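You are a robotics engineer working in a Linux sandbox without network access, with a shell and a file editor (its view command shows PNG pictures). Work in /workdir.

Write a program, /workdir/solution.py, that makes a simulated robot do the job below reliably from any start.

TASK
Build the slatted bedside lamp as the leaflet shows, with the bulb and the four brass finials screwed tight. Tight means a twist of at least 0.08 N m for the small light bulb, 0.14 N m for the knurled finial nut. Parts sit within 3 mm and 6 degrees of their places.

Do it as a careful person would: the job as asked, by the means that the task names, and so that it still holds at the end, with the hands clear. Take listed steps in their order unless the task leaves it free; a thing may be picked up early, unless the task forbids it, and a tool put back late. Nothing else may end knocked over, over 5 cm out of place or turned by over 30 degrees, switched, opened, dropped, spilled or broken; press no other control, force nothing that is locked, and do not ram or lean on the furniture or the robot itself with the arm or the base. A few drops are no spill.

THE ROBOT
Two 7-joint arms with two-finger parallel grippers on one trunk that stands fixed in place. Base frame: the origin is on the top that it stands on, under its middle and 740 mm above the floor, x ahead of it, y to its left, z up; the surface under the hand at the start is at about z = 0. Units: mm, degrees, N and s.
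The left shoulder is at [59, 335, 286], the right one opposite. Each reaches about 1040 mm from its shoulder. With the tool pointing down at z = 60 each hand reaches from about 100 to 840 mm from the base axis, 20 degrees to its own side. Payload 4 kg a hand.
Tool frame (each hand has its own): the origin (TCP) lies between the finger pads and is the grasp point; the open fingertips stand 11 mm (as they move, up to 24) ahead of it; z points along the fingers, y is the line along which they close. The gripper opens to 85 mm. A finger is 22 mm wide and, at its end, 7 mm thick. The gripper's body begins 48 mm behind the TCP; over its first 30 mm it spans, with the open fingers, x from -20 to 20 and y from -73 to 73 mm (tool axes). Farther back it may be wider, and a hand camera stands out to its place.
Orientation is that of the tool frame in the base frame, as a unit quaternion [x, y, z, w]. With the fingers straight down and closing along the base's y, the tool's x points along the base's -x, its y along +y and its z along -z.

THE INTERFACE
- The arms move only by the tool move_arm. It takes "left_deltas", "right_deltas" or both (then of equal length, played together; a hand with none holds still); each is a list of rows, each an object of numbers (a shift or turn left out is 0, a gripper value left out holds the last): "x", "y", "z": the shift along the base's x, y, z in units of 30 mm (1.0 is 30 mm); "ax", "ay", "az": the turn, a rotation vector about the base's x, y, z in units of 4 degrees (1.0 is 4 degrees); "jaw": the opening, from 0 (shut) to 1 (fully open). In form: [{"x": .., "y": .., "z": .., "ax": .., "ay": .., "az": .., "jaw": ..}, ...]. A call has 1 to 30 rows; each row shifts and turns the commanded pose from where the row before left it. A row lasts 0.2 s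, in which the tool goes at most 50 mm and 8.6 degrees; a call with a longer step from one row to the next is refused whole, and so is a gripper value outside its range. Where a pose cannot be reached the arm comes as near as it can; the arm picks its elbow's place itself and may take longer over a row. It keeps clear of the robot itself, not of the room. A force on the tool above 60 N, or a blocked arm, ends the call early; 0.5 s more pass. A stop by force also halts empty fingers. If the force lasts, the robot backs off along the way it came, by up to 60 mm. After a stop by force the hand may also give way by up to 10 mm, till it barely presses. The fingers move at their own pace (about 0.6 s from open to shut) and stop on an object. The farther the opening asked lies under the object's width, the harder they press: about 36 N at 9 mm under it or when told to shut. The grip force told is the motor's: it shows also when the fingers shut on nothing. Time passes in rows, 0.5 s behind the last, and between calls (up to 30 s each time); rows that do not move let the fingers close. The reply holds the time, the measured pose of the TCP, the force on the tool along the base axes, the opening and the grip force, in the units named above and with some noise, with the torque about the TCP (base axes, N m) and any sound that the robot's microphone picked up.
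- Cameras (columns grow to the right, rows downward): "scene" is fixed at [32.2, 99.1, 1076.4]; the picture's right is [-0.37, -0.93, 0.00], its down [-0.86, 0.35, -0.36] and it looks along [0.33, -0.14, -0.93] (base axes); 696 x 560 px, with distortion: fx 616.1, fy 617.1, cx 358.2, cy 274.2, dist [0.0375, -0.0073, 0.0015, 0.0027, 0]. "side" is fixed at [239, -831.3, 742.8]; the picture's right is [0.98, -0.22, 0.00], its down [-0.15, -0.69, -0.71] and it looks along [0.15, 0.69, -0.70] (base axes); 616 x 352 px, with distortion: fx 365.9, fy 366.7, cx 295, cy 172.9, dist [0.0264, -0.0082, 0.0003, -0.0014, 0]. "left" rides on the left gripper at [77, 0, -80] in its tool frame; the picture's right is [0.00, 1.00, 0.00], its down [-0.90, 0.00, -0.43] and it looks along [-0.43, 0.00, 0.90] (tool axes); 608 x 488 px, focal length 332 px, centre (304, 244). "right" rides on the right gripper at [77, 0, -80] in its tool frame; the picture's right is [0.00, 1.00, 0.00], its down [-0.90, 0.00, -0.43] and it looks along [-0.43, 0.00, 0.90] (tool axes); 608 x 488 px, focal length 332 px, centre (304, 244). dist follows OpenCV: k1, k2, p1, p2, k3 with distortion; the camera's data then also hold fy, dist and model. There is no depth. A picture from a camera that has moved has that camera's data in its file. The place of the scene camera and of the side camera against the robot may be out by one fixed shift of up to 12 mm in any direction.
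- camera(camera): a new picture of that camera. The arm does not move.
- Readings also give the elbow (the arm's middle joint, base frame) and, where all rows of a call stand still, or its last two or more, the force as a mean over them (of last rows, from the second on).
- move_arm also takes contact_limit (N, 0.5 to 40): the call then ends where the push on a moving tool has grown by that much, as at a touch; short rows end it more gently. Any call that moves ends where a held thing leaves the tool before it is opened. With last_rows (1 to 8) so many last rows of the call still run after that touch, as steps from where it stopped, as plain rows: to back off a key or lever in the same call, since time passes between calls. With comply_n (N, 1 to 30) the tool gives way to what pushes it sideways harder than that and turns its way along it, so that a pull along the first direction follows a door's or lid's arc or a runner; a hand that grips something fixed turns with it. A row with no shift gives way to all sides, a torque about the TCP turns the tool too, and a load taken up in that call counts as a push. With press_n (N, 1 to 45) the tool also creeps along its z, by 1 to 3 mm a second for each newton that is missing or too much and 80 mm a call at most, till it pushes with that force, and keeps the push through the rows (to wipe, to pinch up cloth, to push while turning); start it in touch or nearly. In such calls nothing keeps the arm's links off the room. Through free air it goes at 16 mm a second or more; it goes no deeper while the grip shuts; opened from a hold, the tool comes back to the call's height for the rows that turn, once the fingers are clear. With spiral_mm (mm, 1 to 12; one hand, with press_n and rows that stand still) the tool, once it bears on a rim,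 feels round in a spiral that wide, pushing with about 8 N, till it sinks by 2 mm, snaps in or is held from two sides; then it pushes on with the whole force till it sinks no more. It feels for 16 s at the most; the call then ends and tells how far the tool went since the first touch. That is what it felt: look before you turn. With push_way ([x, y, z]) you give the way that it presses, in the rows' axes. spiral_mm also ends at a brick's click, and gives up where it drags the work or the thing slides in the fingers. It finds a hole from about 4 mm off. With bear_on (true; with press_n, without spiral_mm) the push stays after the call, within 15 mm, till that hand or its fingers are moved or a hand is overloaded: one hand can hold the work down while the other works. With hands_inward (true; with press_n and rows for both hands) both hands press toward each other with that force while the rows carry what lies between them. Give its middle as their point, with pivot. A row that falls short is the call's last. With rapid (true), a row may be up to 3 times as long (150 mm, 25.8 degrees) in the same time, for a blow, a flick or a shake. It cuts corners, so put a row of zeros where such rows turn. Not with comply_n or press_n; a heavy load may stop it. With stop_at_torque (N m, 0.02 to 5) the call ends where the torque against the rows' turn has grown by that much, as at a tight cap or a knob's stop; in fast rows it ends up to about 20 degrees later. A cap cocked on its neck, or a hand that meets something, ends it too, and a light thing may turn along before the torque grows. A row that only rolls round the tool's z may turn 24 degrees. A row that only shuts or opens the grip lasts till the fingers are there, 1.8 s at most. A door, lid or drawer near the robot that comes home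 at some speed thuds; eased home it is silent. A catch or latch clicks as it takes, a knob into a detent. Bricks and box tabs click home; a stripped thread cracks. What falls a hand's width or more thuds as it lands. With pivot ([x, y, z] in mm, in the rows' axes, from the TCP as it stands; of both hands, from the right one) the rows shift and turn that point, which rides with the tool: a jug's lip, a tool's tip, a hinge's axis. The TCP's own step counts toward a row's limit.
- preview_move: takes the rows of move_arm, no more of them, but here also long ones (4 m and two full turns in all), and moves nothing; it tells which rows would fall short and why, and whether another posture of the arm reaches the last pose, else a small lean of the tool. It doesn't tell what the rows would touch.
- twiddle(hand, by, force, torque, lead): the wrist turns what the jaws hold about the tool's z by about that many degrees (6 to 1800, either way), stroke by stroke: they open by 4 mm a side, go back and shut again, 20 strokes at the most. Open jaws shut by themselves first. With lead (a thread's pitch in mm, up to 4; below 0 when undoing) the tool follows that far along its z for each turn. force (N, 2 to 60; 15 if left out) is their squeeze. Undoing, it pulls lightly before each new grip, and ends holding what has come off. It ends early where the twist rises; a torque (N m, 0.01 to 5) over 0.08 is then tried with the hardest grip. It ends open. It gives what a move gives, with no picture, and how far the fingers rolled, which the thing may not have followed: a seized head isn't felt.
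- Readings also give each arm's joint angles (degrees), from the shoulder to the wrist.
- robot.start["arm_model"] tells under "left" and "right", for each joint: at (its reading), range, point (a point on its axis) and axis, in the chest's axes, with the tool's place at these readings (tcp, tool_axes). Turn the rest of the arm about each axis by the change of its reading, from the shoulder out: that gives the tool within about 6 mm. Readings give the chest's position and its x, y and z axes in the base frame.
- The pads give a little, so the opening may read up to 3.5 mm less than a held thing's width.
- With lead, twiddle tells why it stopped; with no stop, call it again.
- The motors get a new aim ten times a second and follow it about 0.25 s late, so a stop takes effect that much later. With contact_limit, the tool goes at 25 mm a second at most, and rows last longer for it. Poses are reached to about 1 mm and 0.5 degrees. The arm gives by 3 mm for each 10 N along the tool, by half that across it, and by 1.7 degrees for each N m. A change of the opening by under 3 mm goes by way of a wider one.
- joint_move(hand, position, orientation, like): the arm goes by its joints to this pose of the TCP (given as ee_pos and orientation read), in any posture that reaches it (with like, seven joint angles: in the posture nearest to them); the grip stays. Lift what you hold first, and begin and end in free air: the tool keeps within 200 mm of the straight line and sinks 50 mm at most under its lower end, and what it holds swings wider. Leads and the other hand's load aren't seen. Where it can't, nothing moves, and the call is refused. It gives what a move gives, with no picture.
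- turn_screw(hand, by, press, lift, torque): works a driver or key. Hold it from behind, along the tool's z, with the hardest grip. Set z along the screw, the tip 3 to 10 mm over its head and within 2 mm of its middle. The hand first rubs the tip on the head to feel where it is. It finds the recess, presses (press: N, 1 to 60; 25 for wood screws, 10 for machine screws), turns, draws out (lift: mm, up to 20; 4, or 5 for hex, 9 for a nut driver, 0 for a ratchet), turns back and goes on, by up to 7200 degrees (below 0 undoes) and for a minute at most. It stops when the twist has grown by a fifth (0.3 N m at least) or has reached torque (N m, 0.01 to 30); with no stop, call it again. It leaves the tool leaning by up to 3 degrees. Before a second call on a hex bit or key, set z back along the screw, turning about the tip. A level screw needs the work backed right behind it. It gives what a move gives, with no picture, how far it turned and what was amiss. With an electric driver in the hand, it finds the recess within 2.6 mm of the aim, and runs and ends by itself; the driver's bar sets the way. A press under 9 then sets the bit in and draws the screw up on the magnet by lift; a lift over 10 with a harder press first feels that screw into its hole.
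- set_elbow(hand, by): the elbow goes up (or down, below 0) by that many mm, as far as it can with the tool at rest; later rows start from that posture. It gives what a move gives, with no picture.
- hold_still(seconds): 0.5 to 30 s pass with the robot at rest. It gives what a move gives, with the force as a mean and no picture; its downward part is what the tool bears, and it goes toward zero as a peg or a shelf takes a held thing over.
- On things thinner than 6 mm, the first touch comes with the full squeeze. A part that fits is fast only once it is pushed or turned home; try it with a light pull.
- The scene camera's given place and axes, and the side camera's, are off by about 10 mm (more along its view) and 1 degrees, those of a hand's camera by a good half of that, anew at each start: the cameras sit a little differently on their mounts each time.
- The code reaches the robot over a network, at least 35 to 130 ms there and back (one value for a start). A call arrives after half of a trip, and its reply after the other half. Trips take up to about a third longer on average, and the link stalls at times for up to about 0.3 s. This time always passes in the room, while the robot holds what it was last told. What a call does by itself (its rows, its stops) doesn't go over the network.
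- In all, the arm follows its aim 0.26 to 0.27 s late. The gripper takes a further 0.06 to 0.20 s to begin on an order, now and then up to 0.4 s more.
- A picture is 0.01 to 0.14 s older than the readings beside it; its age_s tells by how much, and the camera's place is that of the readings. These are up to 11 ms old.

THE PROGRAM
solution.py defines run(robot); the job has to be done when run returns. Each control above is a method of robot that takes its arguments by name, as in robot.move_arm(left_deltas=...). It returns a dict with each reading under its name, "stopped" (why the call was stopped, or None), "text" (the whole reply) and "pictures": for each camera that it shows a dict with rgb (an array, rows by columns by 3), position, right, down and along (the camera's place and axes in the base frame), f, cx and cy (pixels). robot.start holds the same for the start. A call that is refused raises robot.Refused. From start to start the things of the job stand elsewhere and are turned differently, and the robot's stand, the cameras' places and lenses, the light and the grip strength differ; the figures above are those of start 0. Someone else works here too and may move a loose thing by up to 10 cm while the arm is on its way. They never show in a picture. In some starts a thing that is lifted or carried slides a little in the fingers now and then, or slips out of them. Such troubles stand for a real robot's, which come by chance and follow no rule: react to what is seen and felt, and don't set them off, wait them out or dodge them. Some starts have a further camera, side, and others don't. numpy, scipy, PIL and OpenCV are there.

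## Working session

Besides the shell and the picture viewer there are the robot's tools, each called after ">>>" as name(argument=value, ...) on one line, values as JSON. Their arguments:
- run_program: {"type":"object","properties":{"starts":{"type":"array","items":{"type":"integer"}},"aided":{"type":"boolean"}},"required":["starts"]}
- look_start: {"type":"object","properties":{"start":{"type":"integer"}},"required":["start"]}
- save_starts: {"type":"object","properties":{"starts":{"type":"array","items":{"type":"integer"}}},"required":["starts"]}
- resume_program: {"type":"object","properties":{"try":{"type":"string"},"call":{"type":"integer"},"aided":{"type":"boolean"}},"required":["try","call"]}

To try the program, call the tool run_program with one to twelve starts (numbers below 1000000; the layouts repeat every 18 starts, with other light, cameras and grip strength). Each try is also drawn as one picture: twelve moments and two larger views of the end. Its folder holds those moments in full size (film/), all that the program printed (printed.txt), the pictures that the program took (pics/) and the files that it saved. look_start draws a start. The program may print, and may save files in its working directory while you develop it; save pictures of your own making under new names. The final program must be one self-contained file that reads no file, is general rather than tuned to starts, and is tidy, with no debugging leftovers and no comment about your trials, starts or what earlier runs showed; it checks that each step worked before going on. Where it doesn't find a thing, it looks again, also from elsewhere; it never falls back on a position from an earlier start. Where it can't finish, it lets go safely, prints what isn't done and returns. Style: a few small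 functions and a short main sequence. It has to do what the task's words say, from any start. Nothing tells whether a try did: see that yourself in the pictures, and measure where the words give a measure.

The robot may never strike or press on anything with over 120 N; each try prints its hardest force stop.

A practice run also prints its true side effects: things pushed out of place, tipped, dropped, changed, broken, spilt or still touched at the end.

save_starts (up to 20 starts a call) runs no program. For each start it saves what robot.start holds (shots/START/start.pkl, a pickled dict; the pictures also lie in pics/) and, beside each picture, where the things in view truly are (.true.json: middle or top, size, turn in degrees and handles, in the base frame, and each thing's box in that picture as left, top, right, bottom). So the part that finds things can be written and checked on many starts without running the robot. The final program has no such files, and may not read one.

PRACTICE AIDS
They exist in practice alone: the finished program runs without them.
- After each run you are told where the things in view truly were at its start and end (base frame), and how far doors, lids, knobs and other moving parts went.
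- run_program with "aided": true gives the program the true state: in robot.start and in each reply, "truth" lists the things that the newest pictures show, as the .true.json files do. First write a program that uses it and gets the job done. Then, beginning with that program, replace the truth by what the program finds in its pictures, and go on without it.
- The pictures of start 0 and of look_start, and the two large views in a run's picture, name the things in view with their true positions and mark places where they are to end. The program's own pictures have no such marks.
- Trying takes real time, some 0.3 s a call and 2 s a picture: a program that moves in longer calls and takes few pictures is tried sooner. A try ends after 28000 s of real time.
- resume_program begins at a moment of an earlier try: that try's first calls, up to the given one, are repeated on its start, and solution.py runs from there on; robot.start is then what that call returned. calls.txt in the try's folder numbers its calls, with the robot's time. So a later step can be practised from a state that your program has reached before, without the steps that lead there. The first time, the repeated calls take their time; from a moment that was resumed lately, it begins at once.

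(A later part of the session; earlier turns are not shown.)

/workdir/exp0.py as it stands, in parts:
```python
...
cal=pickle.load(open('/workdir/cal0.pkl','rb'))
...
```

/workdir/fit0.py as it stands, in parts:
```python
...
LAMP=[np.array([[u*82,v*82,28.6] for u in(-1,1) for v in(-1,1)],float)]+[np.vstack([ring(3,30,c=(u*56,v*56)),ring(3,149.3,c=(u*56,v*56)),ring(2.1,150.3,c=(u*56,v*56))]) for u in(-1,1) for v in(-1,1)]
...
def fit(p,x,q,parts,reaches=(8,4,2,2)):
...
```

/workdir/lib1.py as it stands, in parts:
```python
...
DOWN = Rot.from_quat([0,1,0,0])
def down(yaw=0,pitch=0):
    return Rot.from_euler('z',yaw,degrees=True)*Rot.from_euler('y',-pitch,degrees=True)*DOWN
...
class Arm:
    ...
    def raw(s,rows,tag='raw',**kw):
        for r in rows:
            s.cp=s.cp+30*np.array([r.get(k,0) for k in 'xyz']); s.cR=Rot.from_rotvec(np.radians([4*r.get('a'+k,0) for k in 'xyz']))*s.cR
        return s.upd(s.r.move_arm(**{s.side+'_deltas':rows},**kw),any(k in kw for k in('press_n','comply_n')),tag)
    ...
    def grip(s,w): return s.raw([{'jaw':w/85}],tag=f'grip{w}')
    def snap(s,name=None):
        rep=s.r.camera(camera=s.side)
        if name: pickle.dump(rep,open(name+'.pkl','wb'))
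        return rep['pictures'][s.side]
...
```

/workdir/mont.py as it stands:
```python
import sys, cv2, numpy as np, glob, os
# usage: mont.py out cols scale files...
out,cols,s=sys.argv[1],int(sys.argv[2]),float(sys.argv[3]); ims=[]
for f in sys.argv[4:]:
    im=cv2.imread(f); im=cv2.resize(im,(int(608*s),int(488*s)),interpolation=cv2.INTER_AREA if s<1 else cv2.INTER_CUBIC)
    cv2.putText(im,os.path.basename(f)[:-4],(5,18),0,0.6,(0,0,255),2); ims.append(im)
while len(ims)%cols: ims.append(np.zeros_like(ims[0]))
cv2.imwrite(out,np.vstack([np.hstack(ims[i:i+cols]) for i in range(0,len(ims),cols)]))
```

>>> resume_program(try="005_start0", call=50)

```text
start 0: the program ran to its end; ended at 543 s after 238 calls; force stops 1, the hardest at 60 N; side effects: none; picture: runs/007_start0/film.png
truly, at the start (base frame, mm): lamp base middle [299.0, -106.0, 75.0], turned -91.0 degrees; frosted sleeve middle [419.0, -409.0, 52.0], turned -51.0 degrees; walnut slat middle [261.0, 276.0, 11.0], turned 2.0 degrees; walnut slat middle [370.0, 118.0, 11.0], turned -2.0 degrees; maple slat middle [206.0, -358.0, 11.0], turned 3.0 degrees; maple slat middle [324.0, -504.0, 11.0], turned -21.0 degrees; walnut slat middle [358.0, 232.0, 11.0], turned 2.0 degrees; walnut slat middle [496.0, 304.0, 11.0], turned -93.0 degrees; maple slat middle [180.0, -222.0, 11.0], turned 1.0 degrees; maple slat middle [406.0, -240.0, 11.0], turned -12.0 degrees; walnut slat middle [252.0, 372.0, 11.0], turned -149.0 degrees; walnut slat middle [227.0, 37.0, 11.0], turned -26.0 degrees; small light bulb middle [620.0, -190.0, 39.0], turned -113.0 degrees; knurled finial nut middle [436.0, -175.0, 11.0], turned 123.0 degrees; knurled finial nut middle [494.0, -160.0, 11.0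], turned 107.0 degrees; knurled finial nut middle [447.0, 187.0, 11.0], turned -140.0 degrees
truly, at the end (base frame, mm): lamp base middle [291.0, -94.0, 75.0], turned -91.0 degrees; frosted sleeve middle [292.0, -94.0, 82.0], turned -46.0 degrees; walnut slat middle [261.0, 276.0, 11.0], turned 2.0 degrees; walnut slat middle [347.0, -96.0, 41.0], turned 89.0 degrees; maple slat middle [206.0, -358.0, 11.0], turned 3.0 degrees; maple slat middle [290.0, -150.0, 71.0], turned -2.0 degrees; walnut slat middle [255.0, -132.0, 50.0], turned 98.0 degrees; walnut slat middle [496.0, 304.0, 11.0], turned -93.0 degrees; maple slat middle [180.0, -222.0, 11.0], turned 1.0 degrees; maple slat middle [406.0, -240.0, 11.0], turned -12.0 degrees; walnut slat middle [252.0, 372.0, 11.0], turned -149.0 degrees; walnut slat middle [235.0, -93.0, 41.0], turned 89.0 degrees; small light bulb middle [291.0, -94.0, 78.0], turned -140.0 degrees; knurled finial nut middle [436.0, -175.0, 11.0], turned 123.0 degrees; knurled finial nut middle [494.0, -160.0, 11.0], turned 107.0 degrees; knurled finial nut middle [447.0, 187.0, 11.0], turned -140.0 degrees
 -95.7 187. ] [346.9 -95.  260.3] [-0.1 -0.1 88.7] F [ 0.1 -0.1  0.4] T [-0.02, -0.06, 0.04] w 0.0 28.9 {'stops so far': '1, the hardest at 60 N'}
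517.4 l servo[346.7 -96.3 185.6] [347.4 -96.1 260.3] [ 0.3 -0.2 88.7] F [ 1.2  0.4 -0.1] T [-0.02, -0.02, -0.01] w 0.0 28.6 {'stops so far': '1, the hardest at 60 N'}
521.1 l go[346.7 -96.3 229.3] [346.9 -95.6 302.9] [ 0.3 -0.2 88.7] F [-0.1  0.5  0.1] T [0.01, 0.03, 0.03] w 0.0 28.3 {'stops so far': '1, the hardest at 60 N'}
   bottom [ -1.06   0.37 198.6 ]
524.1 l wiggle [346.5 -95.4 301.7] [ 0.3 -0.2 88.9] F [ 0.8 -0.2 -0.2] T [-0.01, 0.03, 0.03] w 0.0 29.0 {'stops so far': '1, the hardest at 60 N'}
525.0 l go[346.7 -96.3 229.3] [346.7 -95.3 302.7] [ 0.3 -0.2 88.7] F [-0.2  0.8  0.7] T [0.03, 0.03, -0.02] w 0.0 28.8 {'stops so far': '1, the hardest at 60 N'}
   bottom [ -1.26   0.67 198.4 ]
528.0 l wiggle [346.2 -95.7 301.8] [ 0.3 -0.2 88.7] F [-0.8 -0.1  0.4] T [-0.01, 0.01, 0.01] w 0.0 29.1 {'stops so far': '1, the hardest at 60 N'}
529.0 l go[346.7 -96.3 229.3] [347.1 -96.  303.3] [ 0.3 -0.2 88.7] F [0.4 0.5 0.6] T [0.01, 0.01, 0.0] w 0.0 28.9 {'stops so far': '1, the hardest at 60 N'}
   bottom [ -0.86  -0.03 199.  ]
532.0 l wiggle [346.8 -95.6 301.3] [ 0.3 -0.2 88.7] F [-0.2  0.   0.3] T [-0.02, -0.01, 0.0] w 0.0 28.7 {'stops so far': '1, the hardest at 60 N'}
532.9 l go[346.7 -96.3 229.3] [346.5 -95.6 303.2] [ 0.3 -0.2 88.7] F [0.6 1.1 0. ] T [-0.01, -0.05, -0.01] w 0.0 28.5 {'stops so far': '1, the hardest at 60 N'}
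   bottom [ -1.46   0.37 198.9 ]
535.9 l wiggle [346.7 -96.1 301.8] [ 0.3 -0.2 88.7] F [ 0.2 -0.1  0.8] T [0.02, 0.03, 0.0] w 0.0 28.9 {'stops so far': '1, the hardest at 60 N'}
536.8 l go[346.7 -96.3 229.3] [346.5 -96.  302.9] [ 0.3 -0.2 88.9] F [-0.7  0.2 -0.5] T [0.0, -0.01, 0.01] w 0.0 28.7 {'stops so far': '1, the hardest at 60 N'}
   bottom [ -1.46  -0.03 198.6 ]
539.8 l wiggle [346.  -95.6 302. ] [ 0.3 -0.2 88.7] F [0.  0.2 0.4] T [0.0, 0.01, 0.03] w 0.0 28.9 {'stops so far': '1, the hardest at 60 N'}
540.8 l go[346.7 -96.3 219.3] [347.  -96.1 292.8] [ 0.3 -0.2 88.7] F [-0.1  0.2  0.1] T [-0.02, 0.02, -0.02] w 0.0 29.5 {'stops so far': '1, the hardest at 60 N'}
542.1 l grip24 [347.1 -96.  292.9] [ 0.3 -0.2 88.7] F [-0.1  0.3  0.6] T [0.0, 0.02, 0.01] w 23.8 0.1 {'stops so far': '1, the hardest at 60 N'}
543.0 l go[346.7 -96.3 230. ] [346.9 -95.8 304.3] [ 0.3 -0.2 88.7] F [ 0.   0.1 -0.3] T [0.04, 0.0, 0.02] w 23.8 0.0 {'stops so far': '1, the hardest at 60 N'}
real 457.1048421859741
```

```bash
cd /workdir; d=$(ls -d runs/* | tail -1); grep -E "servo|wiggle|bottom|lamp|grip24|stopped|real|sound" $d/printed.txt | cut -c1-175
```

```text
lamp [ 298.96 -107.05  -92.86] 0.8669201520912547
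176.2 l servo[ 242.9 -104.6  186.9] [ 243.1 -104.   187.1] [-0.2 -0.1 87.2] F [-0.2  0.1  0.1] T [-0.01, 0.01, 0.01] w 16.1 36.3 
177.1 l servo[ 242.7 -105.   186.8] [ 243.1 -104.   186.9] [ 0.4  0.3 87.2] F [ 0.1 -0.3  0. ] T [0.01, 0.0, -0.02] w 16.1 35.7 
178.0 l servo[ 242.8 -105.2  186.9] [ 243.3 -105.1  186.8] [-0.3 -0.2 87.2] F [-0.5  0.1 -0.3] T [0.01, -0.03, 0.03] w 16.1 35.5 
178.8 l servo[ 242.5 -104.7  187. ] [ 243.  -105.   186.7] [ 0.3 -0.2 86.7] F [0.  0.  0.2] T [-0.03, 0.0, -0.02] w 16.1 36.0 
180.1 l go[ 242.5 -104.7  158. ] [ 243.1 -104.4  182.9] [ 0.2 -0.3 86.8] F [ 0.  -0.4 -0.6] T [0.02, -0.01, 0.03] w 16.1 35.9 {'stopped': "stopped in row 3 (left hand): the fo
   bottom [ -0.01   0.19 149.91]
183.1 l wiggle [ 242.7 -103.9  181.4] [ 0.2 -0.2 86.8] F [-0.2  0.8 -0.1] T [-0.03, -0.03, -0.01] w 16.1 36.0 
184.7 l go[ 243.1 -104.4  158. ] [ 243.3 -104.5  169.5] [ 0.2 -0.2 86.8] F [-0.1  1.1  0.9] T [-0.03, 0.02, 0.0] w 16.1 35.8 {'stopped': "stopped in row 5 (left hand): the for
   bottom [  0.19   0.   136.51]
187.8 l wiggle [ 242.6 -104.5  169.3] [ 0.2  0.  86.8] F [-0.5  0.1  3.2] T [-0.02, 0.02, -0.04] w 16.1 35.7 
188.8 l go[ 243.3 -104.5  158. ] [ 242.4 -104.3  169.4] [ 0.2  0.  86.8] F [-0.1  0.3  0.7] T [-0.04, 0.03, -0.03] w 16.1 36.3 {'stopped': "stopped in row 2 (left hand): the f
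   bottom [ -0.71   0.11 136.41]
191.9 l wiggle [ 242.9 -104.1  168.1] [ 0.2 -0.2 86.8] F [-0.6  1.  -0.7] T [0.0, 0.0, 0.0] w 16.1 36.0 
   bottom [ -0.56   0.26 124.71]
196.4 l grip24 [ 243.1 -104.2  123.2] [ 0.2 -0.1 86.8] F [-0.8 -0.2 -1.1] T [-0.01, 0.01, -0.04] w 24.1 0.1 
lamp [ 298.77 -106.99  -92.86] 0.8125
211.9 l servo[ 354.3 -111.   185.1] [ 354.4 -111.   185.2] [-0.4  0.1 87.4] F [ 0.5 -1.4 -0.7] T [0.04, 0.02, 0.04] w 16.1 35.4 
212.7 l servo[ 353.8 -111.1  185.2] [ 354.2 -111.2  185.6] [ 0.1 -0.1 87.2] F [-0.4  0.3 -0.5] T [0.02, 0.02, -0.01] w 16.1 35.8 
214.1 l go[ 353.8 -111.1  156.3] [ 354.3 -111.   180.5] [-0.1 -0.1 87.2] F [0.4 0.4 0.1] T [0.0, 0.0, 0.0] w 16.1 36.0 {'stopped': "stopped in row 4 (left hand): the force on 
   bottom [  0.41   0.22 149.2 ]
217.1 l wiggle [ 354.3 -111.   179. ] [ 0.1 -0.1 87.2] F [-0.4  1.5 -0.1] T [0.05, -0.04, -0.02] w 16.1 36.2 
218.8 l go[ 354.3 -111.   156.3] [ 354.5 -111.   167.3] [ 0.1 -0.1 87.4] F [-0.2  1.4  0.3] T [0.03, 0.0, 0.01] w 16.1 35.7 {'stopped': "stopped in row 5 (left hand): the forc
   bottom [  0.52   0.22 136.  ]
221.8 l wiggle [ 354.2 -111.   167.2] [ 0.1 -0.1 86.9] F [0.7 1.4 2.9] T [0.03, -0.02, 0.06] w 16.1 35.2 
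222.9 l go[ 354.5 -111.   156.3] [ 354.1 -111.   167.3] [ 0.1 -0.1 86.9] F [ 0.7 -0.1  0.5] T [-0.01, -0.01, 0.01] w 16.1 35.5 {'stopped': "stopped in row 2 (left hand): the f
   bottom [  0.13   0.22 136.  ]
225.9 l wiggle [ 354.1 -111.   167.2] [ 0.1 -0.1 86.9] F [-0.2  0.2  3.1] T [0.03, -0.03, 0.04] w 16.1 35.9 
227.0 l go[ 354.1 -111.   156.3] [ 354.1 -110.8  167.3] [ 0.1 -0.1 86.9] F [-0.2  1.2  1.2] T [-0.04, 0.0, -0.01] w 16.1 36.2 {'stopped': "stopped in row 2 (left hand): the fo
   bottom [  0.13   0.42 136.  ]
230.1 l wiggle [ 354.1 -111.   167.2] [ 0.  -0.2 86.8] F [ 1.1 -0.1  2.5] T [-0.01, -0.05, -0.03] w 16.1 35.8 
231.2 l go[ 354.1 -110.8  156.3] [ 354.  -110.8  167.3] [-0.1 -0.1 86.9] F [ 0.9  0.1 -0.7] T [0.03, -0.05, 0.01] w 16.1 35.4 {'stopped': "stopped in row 2 (left hand): the fo
   bottom [  0.12   0.42 136.  ]
234.2 l wiggle [ 354.1 -110.7  167. ] [-0.1  0.1 86.9] F [1.1 1.3 3.3] T [-0.16, -0.02, -0.04] w 16.1 35.5 
235.3 l go[ 354.  -110.8  124. ] [ 354.  -110.5  167. ] [-0.   0.2 86.9] F [0.6 0.6 0.4] T [-0.01, -0.03, 0.04] w 16.1 35.7 {'stopped': "stopped in row 1 (left hand): the forc
236.3 l grip24 [ 353.6 -111.5  166.8] [-0.   0.2 86.9] F [ 0.5 -0.2  0.5] T [0.01, 0.0, -0.01] w 24.1 0.1 
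lamp [ 298.98 -106.28  -92.76] 0.8716216216216216
252.1 r servo[301.5 -49.  220.4] [302.4 -48.9 335.4] [-0.2  0.2 -2.9] F [ 0.5 -0.3  0.6] T [0.06, 0.02, -0.02] w 0.2 24.8 
252.9 r servo[301.9 -49.2 196.1] [302.2 -50.2 310.8] [ 0.1  0.2 -2.6] F [ 0.5 -0.1 -1.1] T [0.04, -0.02, -0.01] w 0.2 25.1 
253.8 r servo[302.5 -49.  189.1] [302.7 -49.5 304.1] [ 0.2  0.1 -2.6] F [0.4 0.  0.9] T [0.02, -0.03, 0.0] w 0.2 24.8 
254.7 r servo[302.5 -49.6 186.8] [302.9 -49.3 302.3] [ 0.2  0.1 -2.6] F [ 0.3 -0.6  0.1] T [-0.01, -0.01, 0.0] w 0.2 25.2 
   bottom [ -0.2    0.66 241.  ]
262.8 r wiggle [302.7 -49.5 373.5] [ 0.  -0.3 -2.7] F [-0.1  0.  -0.6] T [-0.01, 0.0, 0.0] w 0.2 25.4 
   bottom [  1.55  -0.04 125.5 ]
273.6 r grip24 [302.5 -50.1 195.3] [ 0.  -0.3 -2.7] F [-0.1  0.1 -0.4] T [0.03, -0.02, -0.03] w 23.8 0.0 
279.3 r go[ 405.4 -240.1   32. ] [ 405.4 -240.2   44.4] [ -0.3   0.2 -11.9] F [-1.7  1.1  3.9] T [-0.05, -0.02, 0.0] w 40.0 0.1 {'stopped': 'stopped in row 4 (right hand): the
281.6 r go[ 405.4 -240.1  230. ] [ 405.8 -240.8   71.3] [ -0.    0.1 -12.1] F [-0.7  0.8  0.1] T [0.02, -0.03, 0.05] w 0.0 29.3 {'stopped': 'stopped in row 3 (right hand): the
lamp [ 298.53 -104.11  -90.78] 0.16846652267818574
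285.5 r servo[ 299.2 -159.1  199.1] [ 298.2 -159.9  199.5] [ 0.  -0.1 -0.3] F [0.4 0.2 0.8] T [0.03, 0.03, -0.01] w 0.0 29.2 {'stops so far': '1, the hardest at 60 N'}
286.4 r servo[ 299.  -159.3  199.3] [ 298.1 -159.8  199.5] [ 0.  -0.1 -0.9] F [ 0.5  0.5 -0.1] T [-0.01, -0.02, -0.02] w 0.0 29.6 {'stops so far': '1, the hardest at 60 N'}
287.2 r servo[ 298.9 -159.5  199.6] [ 298.3 -160.   200.6] [ 0.  -0.1 -0.9] F [ 0.2 -0.7 -0.6] T [-0.02, -0.02, 0.01] w 0.0 28.6 {'stops so far': '1, the hardest at 60 N'}
288.1 r servo[ 298.7 -159.6  199.1] [ 298.3 -160.3  199.4] [ 0.  -0.1 -0.9] F [ 1.2  0.5 -0.1] T [-0.01, -0.03, 0.02] w 0.0 29.2 {'stops so far': '1, the hardest at 60 N'}
   bottom [  0.53   0.91 126.1 ]
294.1 r grip24 [ 298.5 -159.3  124.3] [-0.5  0.1 -0.9] F [-1.1 -0.2 -0.3] T [0.02, -0.03, 0.0] w 24.1 0.0 {'stops so far': '1, the hardest at 60 N'}
lamp [ 298.27 -103.46  -88.34] 0.2335216572504708
311.6 l servo[ 243.1 -106.9  187. ] [ 241.4 -106.8  185. ] [-0.1  0.1 91.8] F [-0.1  0.1 -1.1] T [0.01, -0.02, 0.03] w 16.0 35.6 {'stops so far': '1, the hardest at 60 N'}
312.5 l servo[ 243.7 -107.   187.4] [ 242.6 -107.2  185.6] [ 0.2 -0.1 91.8] F [-0.3 -0.1 -0.1] T [0.02, -0.01, 0.04] w 16.0 35.6 {'stops so far': '1, the hardest at 60 N'}
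313.3 l servo[ 243.6 -106.8  187.3] [ 242.6 -107.2  185.6] [ 0.2 -0.1 91.8] F [-0.1 -1.   0.1] T [0.03, -0.02, -0.01] w 16.0 35.8 {'stops so far': '1, the hardest at 60 N'}
314.2 l servo[ 243.6 -106.6  187.2] [ 242.8 -106.1  185.9] [-0.1  0.1 91.3] F [-0.9  0.  -0.8] T [0.02, 0.01, 0.01] w 16.0 35.5 {'stops so far': '1, the hardest at 60 N'}
315.4 l go[ 243.6 -106.6  156.5] [ 243.2 -106.1  182.2] [-0.2  0.  91.3] F [-0.3  0.6  0.1] T [0.02, -0.03, 0.04] w 16.0 35.7 {'stopped': "stopped in row 3 (left hand): the fo
   bottom [  0.94   0.78 150.7 ]
318.5 l wiggle [ 243.8 -106.1  181.9] [-0.2  0.  91.4] F [-1.2 -0.8  1.6] T [0.09, 0.02, 0.0] w 16.0 36.0 {'stops so far': '1, the hardest at 60 N'}
319.6 l go[ 243.2 -106.1  156.5] [ 243.8 -106.   181.4] [-0.1  0.1 91.3] F [ 0.6 -1.5 -0.6] T [0.01, -0.01, -0.02] w 16.0 36.1 {'stopped': "stopped in row 2 (left hand): the f
   bottom [  1.5    0.84 149.9 ]
322.6 l wiggle [ 243.7 -105.8  181.1] [-0.2  0.  91.4] F [ 0.9  1.1 -0.4] T [0.05, -0.04, 0.03] w 16.0 35.7 {'stops so far': '1, the hardest at 60 N'}
323.7 l go[ 243.8 -106.   156.5] [ 243.8 -105.9  180.9] [-0.2  0.  91.4] F [ 1.1  1.  -0.3] T [0.06, 0.0, 0.05] w 16.0 36.0 {'stopped': "stopped in row 2 (left hand): the forc
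   bottom [  1.54   0.98 149.4 ]
326.7 l wiggle [ 244.1 -105.4  180.3] [-0.2 -0.4 91.3] F [0.4 0.2 2.7] T [0.25, 0.03, -0.04] w 16.0 35.5 {'stops so far': '1, the hardest at 60 N'}
327.9 l go[ 243.8 -105.9  156.5] [ 243.9 -105.5  179.5] [-0.2 -0.2 91.3] F [ 0.2  0.5 -0.6] T [-0.04, 0.04, 0.0] w 16.0 35.9 {'stopped': "stopped in row 3 (left hand): the for
   bottom [  1.69   1.52 148.  ]
331.0 l wiggle [ 243.8 -106.6  178.8] [-0.2  0.1 91.5] F [ 0.8  0.4 -0.5] T [0.01, 0.01, 0.02] w 16.0 35.8 {'stops so far': '1, the hardest at 60 N'}
332.1 l go[ 243.9 -105.5  156.5] [ 243.9 -106.6  176.2] [-0.2  0.  91.5] F [0.5 0.1 0.7] T [0.06, 0.02, 0.02] w 16.0 35.8 {'stopped': "stopped in row 2 (left hand): the force 
   bottom [  1.64   0.28 144.7 ]
335.2 l wiggle [ 243.9 -105.1  176. ] [-0.2 -0.3 91.3] F [0.5 0.9 1.6] T [0.23, -0.03, -0.03] w 16.0 35.5 {'stops so far': '1, the hardest at 60 N'}
336.4 l go[ 243.9 -106.6  124. ] [ 243.8 -105.4  172.4] [-0.2 -0.6 91.5] F [ 0.2  0.1 -0.6] T [-0.01, 0.0, -0.01] w 16.0 35.3 {'stopped': "stopped in row 2 (left hand): the fo
337.7 l grip24 [ 243.5 -106.5  172.4] [-0.  -0.2 91.5] F [-0.5 -0.4  0.5] T [0.0, 0.02, 0.0] w 24.2 0.1 {'stops so far': '1, the hardest at 60 N'}
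lamp [ 292.12 -102.05  -88.73] 0.3192019950124688
355.0 l servo[ 349.2 -100.9  202.3] [ 347.9 -101.4  257.1] [-0.2  0.1 91.5] F [ 0.5 -1.2 -0.3] T [0.03, 0.03, -0.03] w 0.1 29.7 {'stops so far': '1, the hardest at 60 N'}
355.9 l servo[ 349.1 -101.1  190.9] [ 347.9 -101.8  245.5] [-0.2  0.1 91.5] F [ 0.2  0.5 -0.1] T [-0.02, -0.01, -0.02] w 0.1 29.3 {'stops so far': '1, the hardest at 60 N'}
356.7 l servo[ 349.  -101.1  187.7] [ 347.5 -102.1  243. ] [-0.2  0.  91.4] F [-0.1 -0.2 -0.1] T [-0.01, -0.01, -0.01] w 0.1 29.0 {'stops so far': '1, the hardest at 60 N'}
357.6 l servo[ 349.3 -100.9  186.2] [ 348.8 -101.6  241.1] [ 0.3 -0.2 91.4] F [ 0.6 -0.1 -0.6] T [0.0, 0.01, 0.03] w 0.1 28.6 {'stops so far': '1, the hardest at 60 N'}
   bottom [  0.6    0.23 181.21]
362.7 l wiggle [ 348.8 -101.1  266.9] [ 0.3 -0.2 91.4] F [-0.6  0.  -0.1] T [0.02, 0.01, 0.01] w 0.1 28.1 {'stops so far': '1, the hardest at 60 N'}
   bottom [  0.18   1.15 180.41]
366.6 l wiggle [ 348.4 -101.4  266.2] [ 0.3 -0.2 91.4] F [-0.2  0.2  0.4] T [0.01, -0.01, -0.01] w 0.1 29.0 {'stops so far': '1, the hardest at 60 N'}
   bottom [  0.78   0.35 180.71]
370.5 l wiggle [ 349.1 -101.   266.5] [ 0.3 -0.2 91.4] F [-0.3  1.   0.6] T [0.03, -0.01, 0.01] w 0.1 28.8 {'stops so far': '1, the hardest at 60 N'}
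   bottom [  0.28   1.05 180.31]
374.4 l wiggle [ 349.1 -101.5  266.7] [ 0.3 -0.2 91.4] F [ 0.2 -0.2 -0.1] T [0.04, 0.0, 0.0] w 0.1 29.1 {'stops so far': '1, the hardest at 60 N'}
   bottom [  0.88   0.35 180.61]
378.3 l wiggle [ 348.7 -101.1  266.8] [ 0.3 -0.2 91.4] F [ 0.4 -0.2 -0.4] T [0.01, -0.04, 0.0] w 0.1 27.8 {'stops so far': '1, the hardest at 60 N'}
382.3 l grip24 [ 349.2 -100.5  213. ] [ 0.3 -0.2 91.5] F [0.9 0.1 0.5] T [0.0, -0.01, -0.04] w 24.0 0.1 {'stops so far': '1, the hardest at 60 N'}
lamp [291.57 -94.31 -91.21] 0.8481012658227848
402.2 r servo[292.7 -20.6 283.4] [292.5 -43.6 428.4] [-0.1  0.3 -1.7] F [-0.6 -0.8  0.6] T [0.0, 0.05, -0.01] w 0.0 29.1 {'stops so far': '1, the hardest at 60 N'}
403.1 r servo[294.2 -15.6 252.7] [293.6 -38.4 396.3] [ 0.1 -0.2 -1.1] F [-1.   0.4  0.2] T [0.02, -0.03, 0.01] w 0.0 29.4 {'stops so far': '1, the hardest at 60 N'}
403.9 r servo[293.3 -14.8 244.5] [292.6 -38.  388.7] [ 0.1 -0.3 -1.1] F [-0.5 -0.1  0.6] T [0.03, -0.03, 0.0] w 0.0 29.2 {'stops so far': '1, the hardest at 60 N'}
404.8 r servo[292.8 -14.3 241.7] [292.  -36.9 385.7] [ 0.3  0.2 -1.1] F [ 1.2 -0.5 -0.5] T [-0.03, 0.03, 0.0] w 0.0 28.6 {'stops so far': '1, the hardest at 60 N'}
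   bottom [ -2.06   1.13 268.11]
414.3 r wiggle [291.7 -36.9 483.9] [ 0.3  0.2 -1.1] F [-0.1 -0.4 -0.1] T [0.0, 0.01, 0.01] w 0.0 28.8 {'stops so far': '1, the hardest at 60 N'}
   bottom [ -2.46   1.43 124.31]
425.4 r grip24 [291.3 -36.9 322.8] [ 0.3  0.2 -1.1] F [-0.6  0.9  0.5] T [0.01, 0.01, -0.02] w 23.9 0.0 {'stops so far': '1, the hardest at 60 N'}
lamp [291.55 -94.42 -91.25] 0.6939655172413793
442.3 r servo[ 290.1 -149.9  185.4] [ 289.1 -150.2  185.3] [-0.   0.2 -1.3] F [-0.5  0.8  0. ] T [0.0, 0.02, -0.02] w 16.3 36.2 {'stops so far': '1, the hardest at 60 N'}
443.2 r servo[ 290.5 -150.1  185.6] [ 289.7 -150.4  185.3] [-0.1 -0.3 -1.3] F [-0.2  0.4 -0.6] T [0.02, -0.01, 0.03] w 16.3 35.4 {'stops so far': '1, the hardest at 60 N'}
444.0 r servo[ 290.2 -150.   185.8] [ 289.7 -150.5  185.3] [-0.1 -0.3 -1.1] F [-0.5 -0.4 -0.5] T [0.01, 0.01, 0.0] w 16.3 35.9 {'stops so far': '1, the hardest at 60 N'}
444.9 r servo[ 290.  -149.9  186. ] [ 288.8 -150.2  185.9] [-0.   0.2 -1.3] F [ 0.4  0.1 -0.2] T [-0.04, -0.02, 0.01] w 16.3 35.4 {'stops so far': '1, the hardest at 60 N'}
   bottom [ -0.95   0.19 124.1 ]
450.3 r grip24 [ 288.8 -150.   123.9] [ 0.1  0.2 -1.1] F [-0.1  0.3 -0.4] T [-0.04, 0.0, 0.01] w 23.9 0.0 {'stops so far': '1, the hardest at 60 N'}
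lamp [291.67 -94.99 -91.2 ] 0.7016129032258065
472.3 l servo[236.1 -94.6 208.3] [235.7 -94.4 281.9] [ 0.  -0.2 89. ] F [0.7 0.6 0.3] T [-0.01, -0.02, 0.03] w 0.0 28.8 {'stops so far': '1, the hardest at 60 N'}
473.1 l servo[236.1 -95.6 192.8] [236.2 -94.8 266.6] [-0.1 -0.1 88.5] F [ 0.  -0.5  0.4] T [0.0, 0.01, 0.02] w 0.0 28.2 {'stops so far': '1, the hardest at 60 N'}
474.1 l servo[235.6 -96.3 188. ] [235.6 -95.9 261.6] [-0.   0.3 88.9] F [ 0.4 -0.1  0.2] T [-0.04, -0.02, -0.02] w 0.0 28.8 {'stops so far': '1, the hardest at 60 N'}
474.9 l servo[235.6 -95.6 186.8] [235.2 -94.9 260.2] [-0.   0.2 88.7] F [-0.4  0.   0.3] T [-0.1, -0.07, 0.04] w 0.0 29.0 {'stops so far': '1, the hardest at 60 N'}
   bottom [  0.55   0.36 198.5 ]
481.1 l wiggle [236.  -94.7 302.5] [-0.   0.2 88.7] F [-0.1  0.4  0.6] T [0.02, -0.02, 0.04] w 0.0 29.1 {'stops so far': '1, the hardest at 60 N'}
   bottom [  0.35   0.46 198.61]
485.0 l wiggle [235.6 -94.9 302.9] [-0.   0.2 88.7] F [0.3 0.7 0.2] T [0.0, 0.01, -0.02] w 0.0 28.7 {'stops so far': '1, the hardest at 60 N'}
   bottom [ -0.15   0.36 198.21]
488.9 l wiggle [235.9 -95.  303. ] [-0.   0.2 88.7] F [-0.7 -0.4  0.4] T [-0.02, 0.02, 0.0] w 0.0 29.0 {'stops so far': '1, the hardest at 60 N'}
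   bottom [  0.45   0.36 197.91]
492.8 l wiggle [235.2 -94.2 302.7] [-0.   0.2 88.7] F [-0.3  0.3 -0.1] T [0.03, -0.02, -0.02] w 0.0 29.1 {'stops so far': '1, the hardest at 60 N'}
   bottom [ -0.35   1.36 197.91]
496.7 l wiggle [235.8 -94.6 302.6] [-0.   0.2 88.7] F [-0.1 -0.2  0.3] T [-0.03, 0.0, -0.03] w 0.0 28.7 {'stops so far': '1, the hardest at 60 N'}
499.0 l grip24 [235.4 -95.1 293.6] [-0.   0.2 88.7] F [0.  0.2 0. ] T [-0.03, 0.0, 0.03] w 24.1 0.1 {'stops so far': '1, the hardest at 60 N'}
lamp [291.37 -95.16 -91.25] 0.717741935483871
514.1 l servo[347.6 -95.8 207.7] [348.5 -95.8 280.3] [-0.   0.3 88.9] F [-0.1  0.3  0.3] T [0.03, 0.03, 0.02] w 0.0 28.8 {'stops so far': '1, the hardest at 60 N'}
514.9 l servo[346.9 -95.3 192.3] [347.5 -95.2 265.8] [-0.2 -0.1 88.7] F [0.1 0.  0.6] T [-0.01, 0.01, 0.02] w 0.0 29.0 {'stops so far': '1, the hardest at 60 N'}
515.8 l servo[346.5 -95.7 187. ] [346.9 -95.  260.3] [-0.1 -0.1 88.7] F [ 0.1 -0.1  0.4] T [-0.02, -0.06, 0.04] w 0.0 28.9 {'stops so far': '1, the hardest at 60 N'}
517.4 l servo[346.7 -96.3 185.6] [347.4 -96.1 260.3] [ 0.3 -0.2 88.7] F [ 1.2  0.4 -0.1] T [-0.02, -0.02, -0.01] w 0.0 28.6 {'stops so far': '1, the hardest at 60 N'}
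   bottom [ -1.06   0.37 198.6 ]
524.1 l wiggle [346.5 -95.4 301.7] [ 0.3 -0.2 88.9] F [ 0.8 -0.2 -0.2] T [-0.01, 0.03, 0.03] w 0.0 29.0 {'stops so far': '1, the hardest at 60 N'}
   bottom [ -1.26   0.67 198.4 ]
528.0 l wiggle [346.2 -95.7 301.8] [ 0.3 -0.2 88.7] F [-0.8 -0.1  0.4] T [-0.01, 0.01, 0.01] w 0.0 29.1 {'stops so far': '1, the hardest at 60 N'}
   bottom [ -0.86  -0.03 199.  ]
532.0 l wiggle [346.8 -95.6 301.3] [ 0.3 -0.2 88.7] F [-0.2  0.   0.3] T [-0.02, -0.01, 0.0] w 0.0 28.7 {'stops so far': '1, the hardest at 60 N'}
   bottom [ -1.46   0.37 198.9 ]
535.9 l wiggle [346.7 -96.1 301.8] [ 0.3 -0.2 88.7] F [ 0.2 -0.1  0.8] T [0.02, 0.03, 0.0] w 0.0 28.9 {'stops so far': '1, the hardest at 60 N'}
   bottom [ -1.46  -0.03 198.6 ]
539.8 l wiggle [346.  -95.6 302. ] [ 0.3 -0.2 88.7] F [0.  0.2 0.4] T [0.0, 0.01, 0.03] w 0.0 28.9 {'stops so far': '1, the hardest at 60 N'}
542.1 l grip24 [347.1 -96.  292.9] [ 0.3 -0.2 88.7] F [-0.1  0.3  0.6] T [0.0, 0.02, 0.01] w 23.8 0.1 {'stops so far': '1, the hardest at 60 N'}
real 457.1048421859741
```

```bash
cd /workdir; d=runs/007_start0; grep -E "^slat|grip0" $d/printed.txt | cut -c1-130; grep -E "^27[5-9]|^28[0-2]" $d/printed.txt | cut -c1-330;  python3 mont.py v/a.png 4 0.6 $(ls $d/pics/*right.png | tail -12)
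```

```text
slat [227.02  35.73] -25.602280290071576 112.08347567047997
168.8 l grip0 [226.7  35.2  33. ] [ -0.4   0.1 -25.4] F [ 0.1 -0.4  0.1] T [0.04, -0.01, 0.06] w 16.1 35.5 
slat [370.04 117.72] -1.6996392422729798 112.19795142801098
205.1 l grip0 [369.3 117.4  31.3] [ 0.   0.  -1.5] F [-0.2  0.2  0.2] T [-0.01, 0.01, -0.01] w 16.1 36.2 
slat [ 179.98 -221.84] 0.9824858324508057 112.1210824632027
246.2 r grip0 [ 180.9 -222.6  146.8] [-0.1  0.3  0.9] F [-1.   0.7 -0.7] T [-0.03, -0.01, 0.02] w 0.2 24.9 
slat [ 405.38 -240.07] -11.662665134858742 111.93437250899439
280.5 r grip0 [ 405.8 -239.9   45.9] [ -0.1   0.1 -11.9] F [-1.6  0.2  6.5] T [0.0, -0.03, 0.01] w 0.0 25.6 {'stops so far': '1, t
slat [357.99 230.78] 2.4058628213395252 112.03670079238488
305.0 l grip0 [357.6 229.8  31.5] [-0.2 -0.2  2.4] F [-0.1  0.6 -0.8] T [-0.01, -0.03, 0.0] w 16.0 35.4 {'stops so far': '1, the h
slat [260.52 275.12] 1.8311104034888501 112.16689663799865
347.4 l grip0 [260.4 274.7  86.9] [0.1 0.6 2.1] F [ 0.7 -0.9  0.8] T [-0.01, -0.01, -0.01] w 0.1 29.0 {'stops so far': '1, the har
slat [ 205.93 -358.11] 3.425449807338481 112.00606975014547
395.2 r grip0 [ 205.9 -357.5  230.6] [-0.  -0.1  3. ] F [0.9 0.  0.2] T [-0.05, 0.02, -0.02] w 0.0 29.1 {'stops so far': '1, the h
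slat [ 324.19 -503.33] -20.48960578093954 112.07850752286453
435.5 r grip0 [ 323.3 -503.3   31.6] [ -0.3  -0.1 -20.7] F [ 0.9 -0.3 -1. ] T [0.01, -0.01, 0.05] w 16.3 35.8 {'stops so far': '1,
slat [251.79 371.19] 31.30601083845022 112.05507639581764
462.9 l grip0 [250.7 371.3 105.8] [ 0.   0.5 31.3] F [0.6 0.3 0.4] T [-0.04, 0.0, 0.02] w 0.0 28.3 {'stops so far': '1, the hardes
slat [495.57 302.88] 87.45146617263316 111.96509726054596
507.2 l grip0 [495.4 303.9 104.3] [-0.   0.2 87.5] F [-0.1 -0.3  0. ] T [0.01, 0.0, 0.0] w 0.0 28.9 {'stops so far': '1, the harde
276.2 r [ 406 -240  230] [ 406.2 -240.3  230.6] [ -0.    0.2 -12. ] F [0.3 0.8 0.4] T [-0.04, 0.0, -0.01] w 40.0 0.1 
277.5 r go[ 406 -240  110] [ 406.6 -240.9  110.9] [ -0.1   0.2 -12. ] F [ 0.7 -0.4  0.7] T [0.01, 0.07, 0.02] w 40.0 0.0 
279.3 r go[ 405.4 -240.1   32. ] [ 405.4 -240.2   44.4] [ -0.3   0.2 -11.9] F [-1.7  1.1  3.9] T [-0.05, -0.02, 0.0] w 40.0 0.1 {'stopped': 'stopped in row 4 (right hand): the force on the tool passed its limit at 60 N (the readings are from after the stop); the commanded pose 
280.5 r grip0 [ 405.8 -239.9   45.9] [ -0.1   0.1 -11.9] F [-1.6  0.2  6.5] T [0.0, -0.03, 0.01] w 0.0 25.6 {'stops so far': '1, the hardest at 60 N'}
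281.6 r go[ 405.4 -240.1  230. ] [ 405.8 -240.8   71.3] [ -0.    0.1 -12.1] F [-0.7  0.8  0.1] T [0.02, -0.03, 0.05] w 0.0 29.3 {'stopped': 'stopped in row 3 (right hand): the held thing left the tool; the commanded pose is now the measured one', 'stops so far': '1, the hardest
```

View /workdir/v/a.png

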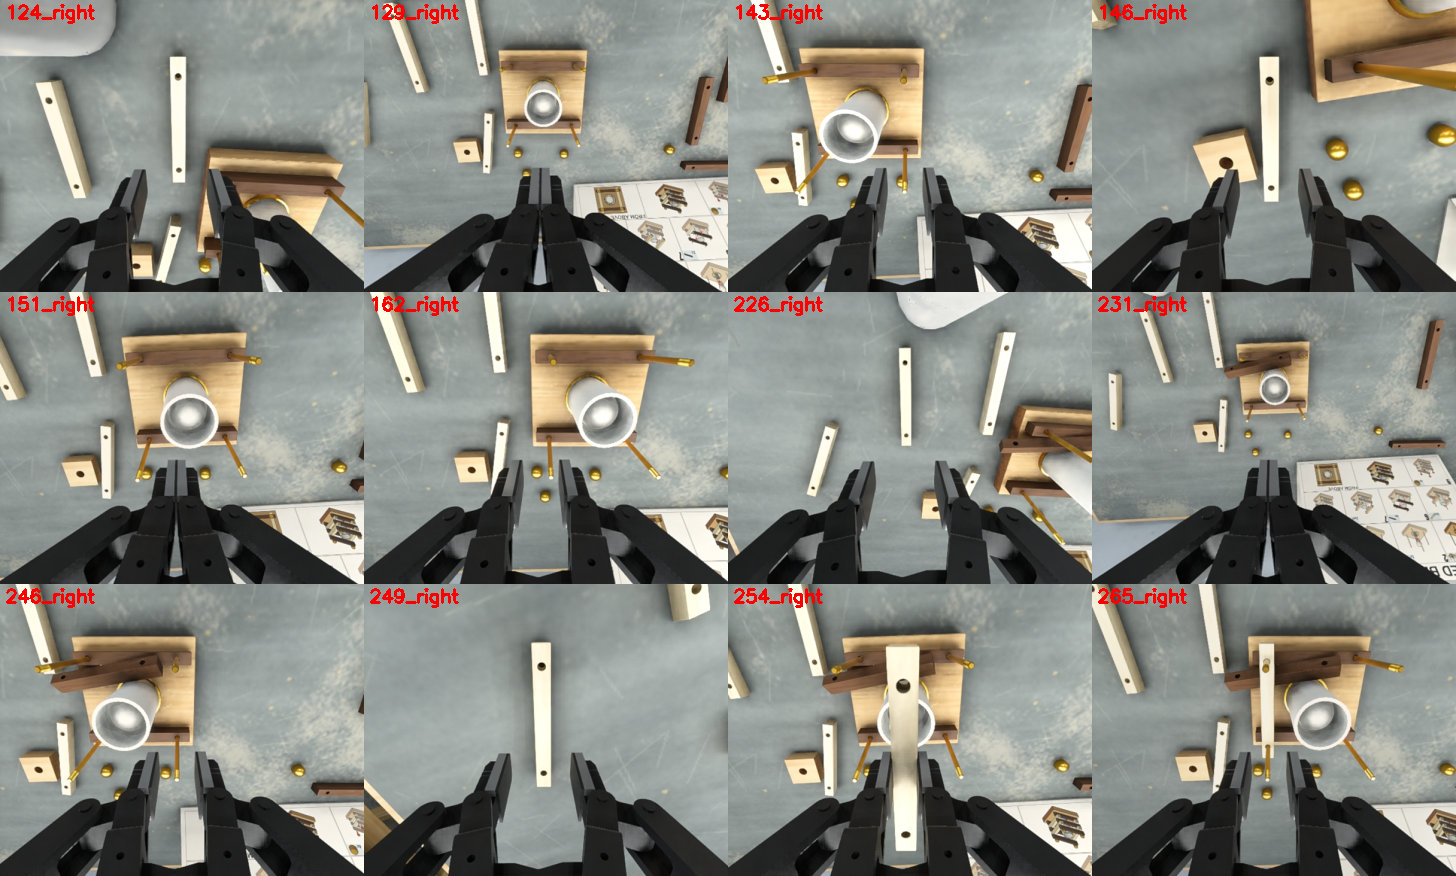

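```bash
cd /workdir; d=runs/007_start0; grep -E "^2(3[7-9]|4[0-6])\." $d/printed.txt | cut -c1-250; echo;  grep -E "^3(38|39|4[0-7])\." $d/printed.txt | cut -c1-250; echo; grep -E "^38[2-9]\.|^39[0-5]" $d/printed.txt | cut -c1-150
```

```text
237.4 l go[ 354.  -110.5  230. ] [ 353.8 -111.6  231.2] [-0.1  0.2 86.9] F [0.  0.7 0.3] T [-0.01, 0.01, 0.02] w 24.1 0.2 
240.6 l go[300 350 250] [299.9 349.9 249.4] [-0.3 -0.2  0.1] F [ 0.   0.2 -0.1] T [-0.05, -0.04, 0.0] w 24.1 0.0 
242.4 r [ 180 -222  230] [ 180.4 -222.9  228.9] [-0.3  0.1  0.9] F [ 0.4 -0.2 -0.1] T [0.02, -0.01, -0.01] w 40.2 0.0 
243.8 r go[ 180 -222  110] [ 180.9 -222.6  147.9] [-0.1  0.3  0.9] F [0.6 0.5 0.2] T [0.02, 0.02, 0.02] w 40.2 0.1 {'right hand out of reach, approached as far as the arm can': 'row 3 (row 3: joint 4 at its end (1 is at the shoulder); short by 38.0 m
244.9 r go[ 180.  -221.8   32. ] [ 180.8 -222.7  146.8] [0.  0.3 0.9] F [0.5 0.  0.3] T [0.01, 0.02, 0.01] w 40.2 0.0 {'right hand out of reach, approached as far as the arm can': 'row 1 (row 1: joint 4 at its end (1 is at the shoulder); short by 19.
246.2 r grip0 [ 180.9 -222.6  146.8] [-0.1  0.3  0.9] F [-1.   0.7 -0.7] T [-0.03, -0.01, 0.02] w 0.2 24.9 

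338.9 l go[ 243.8 -105.4  230. ] [ 243.9 -105.4  231.4] [-0.  -0.2 91.5] F [-0.4  0.4  1. ] T [-0.01, -0.03, 0.01] w 24.2 0.1 {'stops so far': '1, the hardest at 60 N'}
342.4 l [261 276 230] [260.2 274.5 229.6] [-0.1  0.6  1.9] F [0.1 0.  0.4] T [0.02, 0.0, -0.01] w 40.3 0.1 {'stops so far': '1, the hardest at 60 N'}
343.7 l go[261 276 110] [260.1 274.8 110.2] [0.  0.7 2.1] F [ 1.2 -0.3 -0.6] T [0.0, -0.01, 0.0] w 40.3 0.1 {'stops so far': '1, the hardest at 60 N'}
346.1 l go[260.5 275.1  32. ] [260.4 274.7  86.9] [0.1 0.6 2.1] F [ 0.8 -0.1  0.4] T [-0.01, -0.02, 0.02] w 40.3 0.1 {'left hand out of reach, approached as far as the arm can': 'row 2 (row 2: joint 4 at its end (1 is at the shoulder); short by 16.0 
347.4 l grip0 [260.4 274.7  86.9] [0.1 0.6 2.1] F [ 0.7 -0.9  0.8] T [-0.01, -0.01, -0.01] w 0.1 29.0 {'stops so far': '1, the hardest at 60 N'}

382.3 l grip24 [ 349.2 -100.5  213. ] [ 0.3 -0.2 91.5] F [0.9 0.1 0.5] T [0.0, -0.01, -0.04] w 24.0 0.1 {'stops so far': '1, the hardest at 60 N'}
383.5 l go[ 349.3 -100.9  230. ] [ 348.9 -100.7  285.5] [ 0.1  0.1 91.3] F [-0.9 -0.1  0.2] T [-0.02, -0.01, 0.03] w 24.0 0.1 {'stops so far': '1, the
388.2 l go[300 350 250] [299.7 348.7 305.5] [-0.2  0.3  0.3] F [ 0.1  0.  -0.3] T [0.02, 0.01, -0.03] w 24.0 0.2 {'stops so far': '1, the hardest at 6
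392.0 r [ 206 -358  230] [ 205.6 -357.6  230.7] [-0.4 -0.4  3. ] F [-0.8 -0.6 -0.2] T [0.04, 0.05, 0.0] w 40.1 0.0 {'stops so far': '1, the hardest at
392.9 r go[ 206 -358  110] [ 205.8 -357.5  230.6] [-0.  -0.1  3. ] F [-0.2  0.  -0.5] T [0.02, 0.01, 0.0] w 40.1 0.2 {'right hand out of reach, approa
394.0 r go[ 205.9 -358.1   32. ] [ 205.9 -357.5  230.6] [-0.  -0.1  3. ] F [ 0.1 -0.3 -0.4] T [-0.01, 0.01, -0.01] w 40.1 0.1 {'right hand out of reac
395.2 r grip0 [ 205.9 -357.5  230.6] [-0.  -0.1  3. ] F [0.9 0.  0.2] T [-0.05, 0.02, -0.02] w 0.0 29.1 {'stops so far': '1, the hardest at 60 N'}
```

```bash
cd /workdir; grep -nE " (217.1|218.8|214.1) s" runs/007_start0/calls.txt; cat > solution.py <<'E'
import sys; sys.path.insert(0,'/workdir')
from exp0 import *
def run(robot):
    A=Arm(robot,'left'); import builtins
    C=np.array([354.7,-109.8]); YAW=87.14; H=31.3
    def q(rows,**kw): return A.raw(rows,tag=None,**kw)
    def go(p,R=None,**kw):
        R=A.cR if R is None else R
        d=np.array(p,float)-A.cp; w=np.degrees((R*A.cR.inv()).as_rotvec()); n=int(np.ceil(abs(d[2])/4))+1
        return q([dict(zip(('x','y','z','ax','ay','az'),map(float,np.r_[d/30/n,w/4/n]))) for _ in range(n)],**kw)
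    def st(): return f"xy {A.p[:2]-C} yaw {(A.R*DOWN.inv()).as_euler('xyz',degrees=True)[2]-YAW:.2f} bot {A.p[2]-H:.1f} F {A.F} T {A.rep['left_wrist_torque']}"
    rng=np.random.default_rng(0)
    def dither(amp,yawamp,pre,n=16,ph=0,**kw):
        t=np.arange(n+1); env=np.minimum(1,np.minimum(t,n-t))
        P=np.c_[amp*np.sin(t*1.1+ph)*env,amp*np.sin(t*0.7+ph)*env,-pre*np.minimum(1,t/2),yawamp*np.sin(t*1.7)*env]
        return q([dict(x=d[0]/30,y=d[1]/30,z=d[2]/30,az=d[3]/4) for d in np.diff(P,axis=0)],**kw)
    for trial in range(16):
        off=rng.uniform(-0.9,0.9,2); dy=rng.uniform(-0.3,0.3)
        go([*A.cp[:2],H+141]); go([*(C+off),H+141],down(YAW+dy))
        go([*A.cp[:2],H+128],contact_limit=3)
        print(trial,off,st())
        for k in range(3):
            if A.p[2]-H<135.3: break
            t=A.rep['time']
            if trial%2: dither(1.3,0.5,1.8,ph=k)
            else: dither(1.3,0.5,0,n=10,ph=k,press_n=4)
            print('    ','pos' if trial%2 else 'press',st(),round(A.rep['time']-t,1))
            if A.p[2]-H>135.3: go([*A.cp[:2],H+136.3])
    go([*A.cp[:2],H+110]); A.grip(24); A.go([*A.cp[:2],230]); A.go([298,-106,240]); print(fit(A.snap(),cal['left'],[298.8,-107,-92.86],LAMP))
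E
```

```text
86:86 214.1 s move_arm
87:87 217.1 s move_arm
88:88 218.8 s move_arm
```

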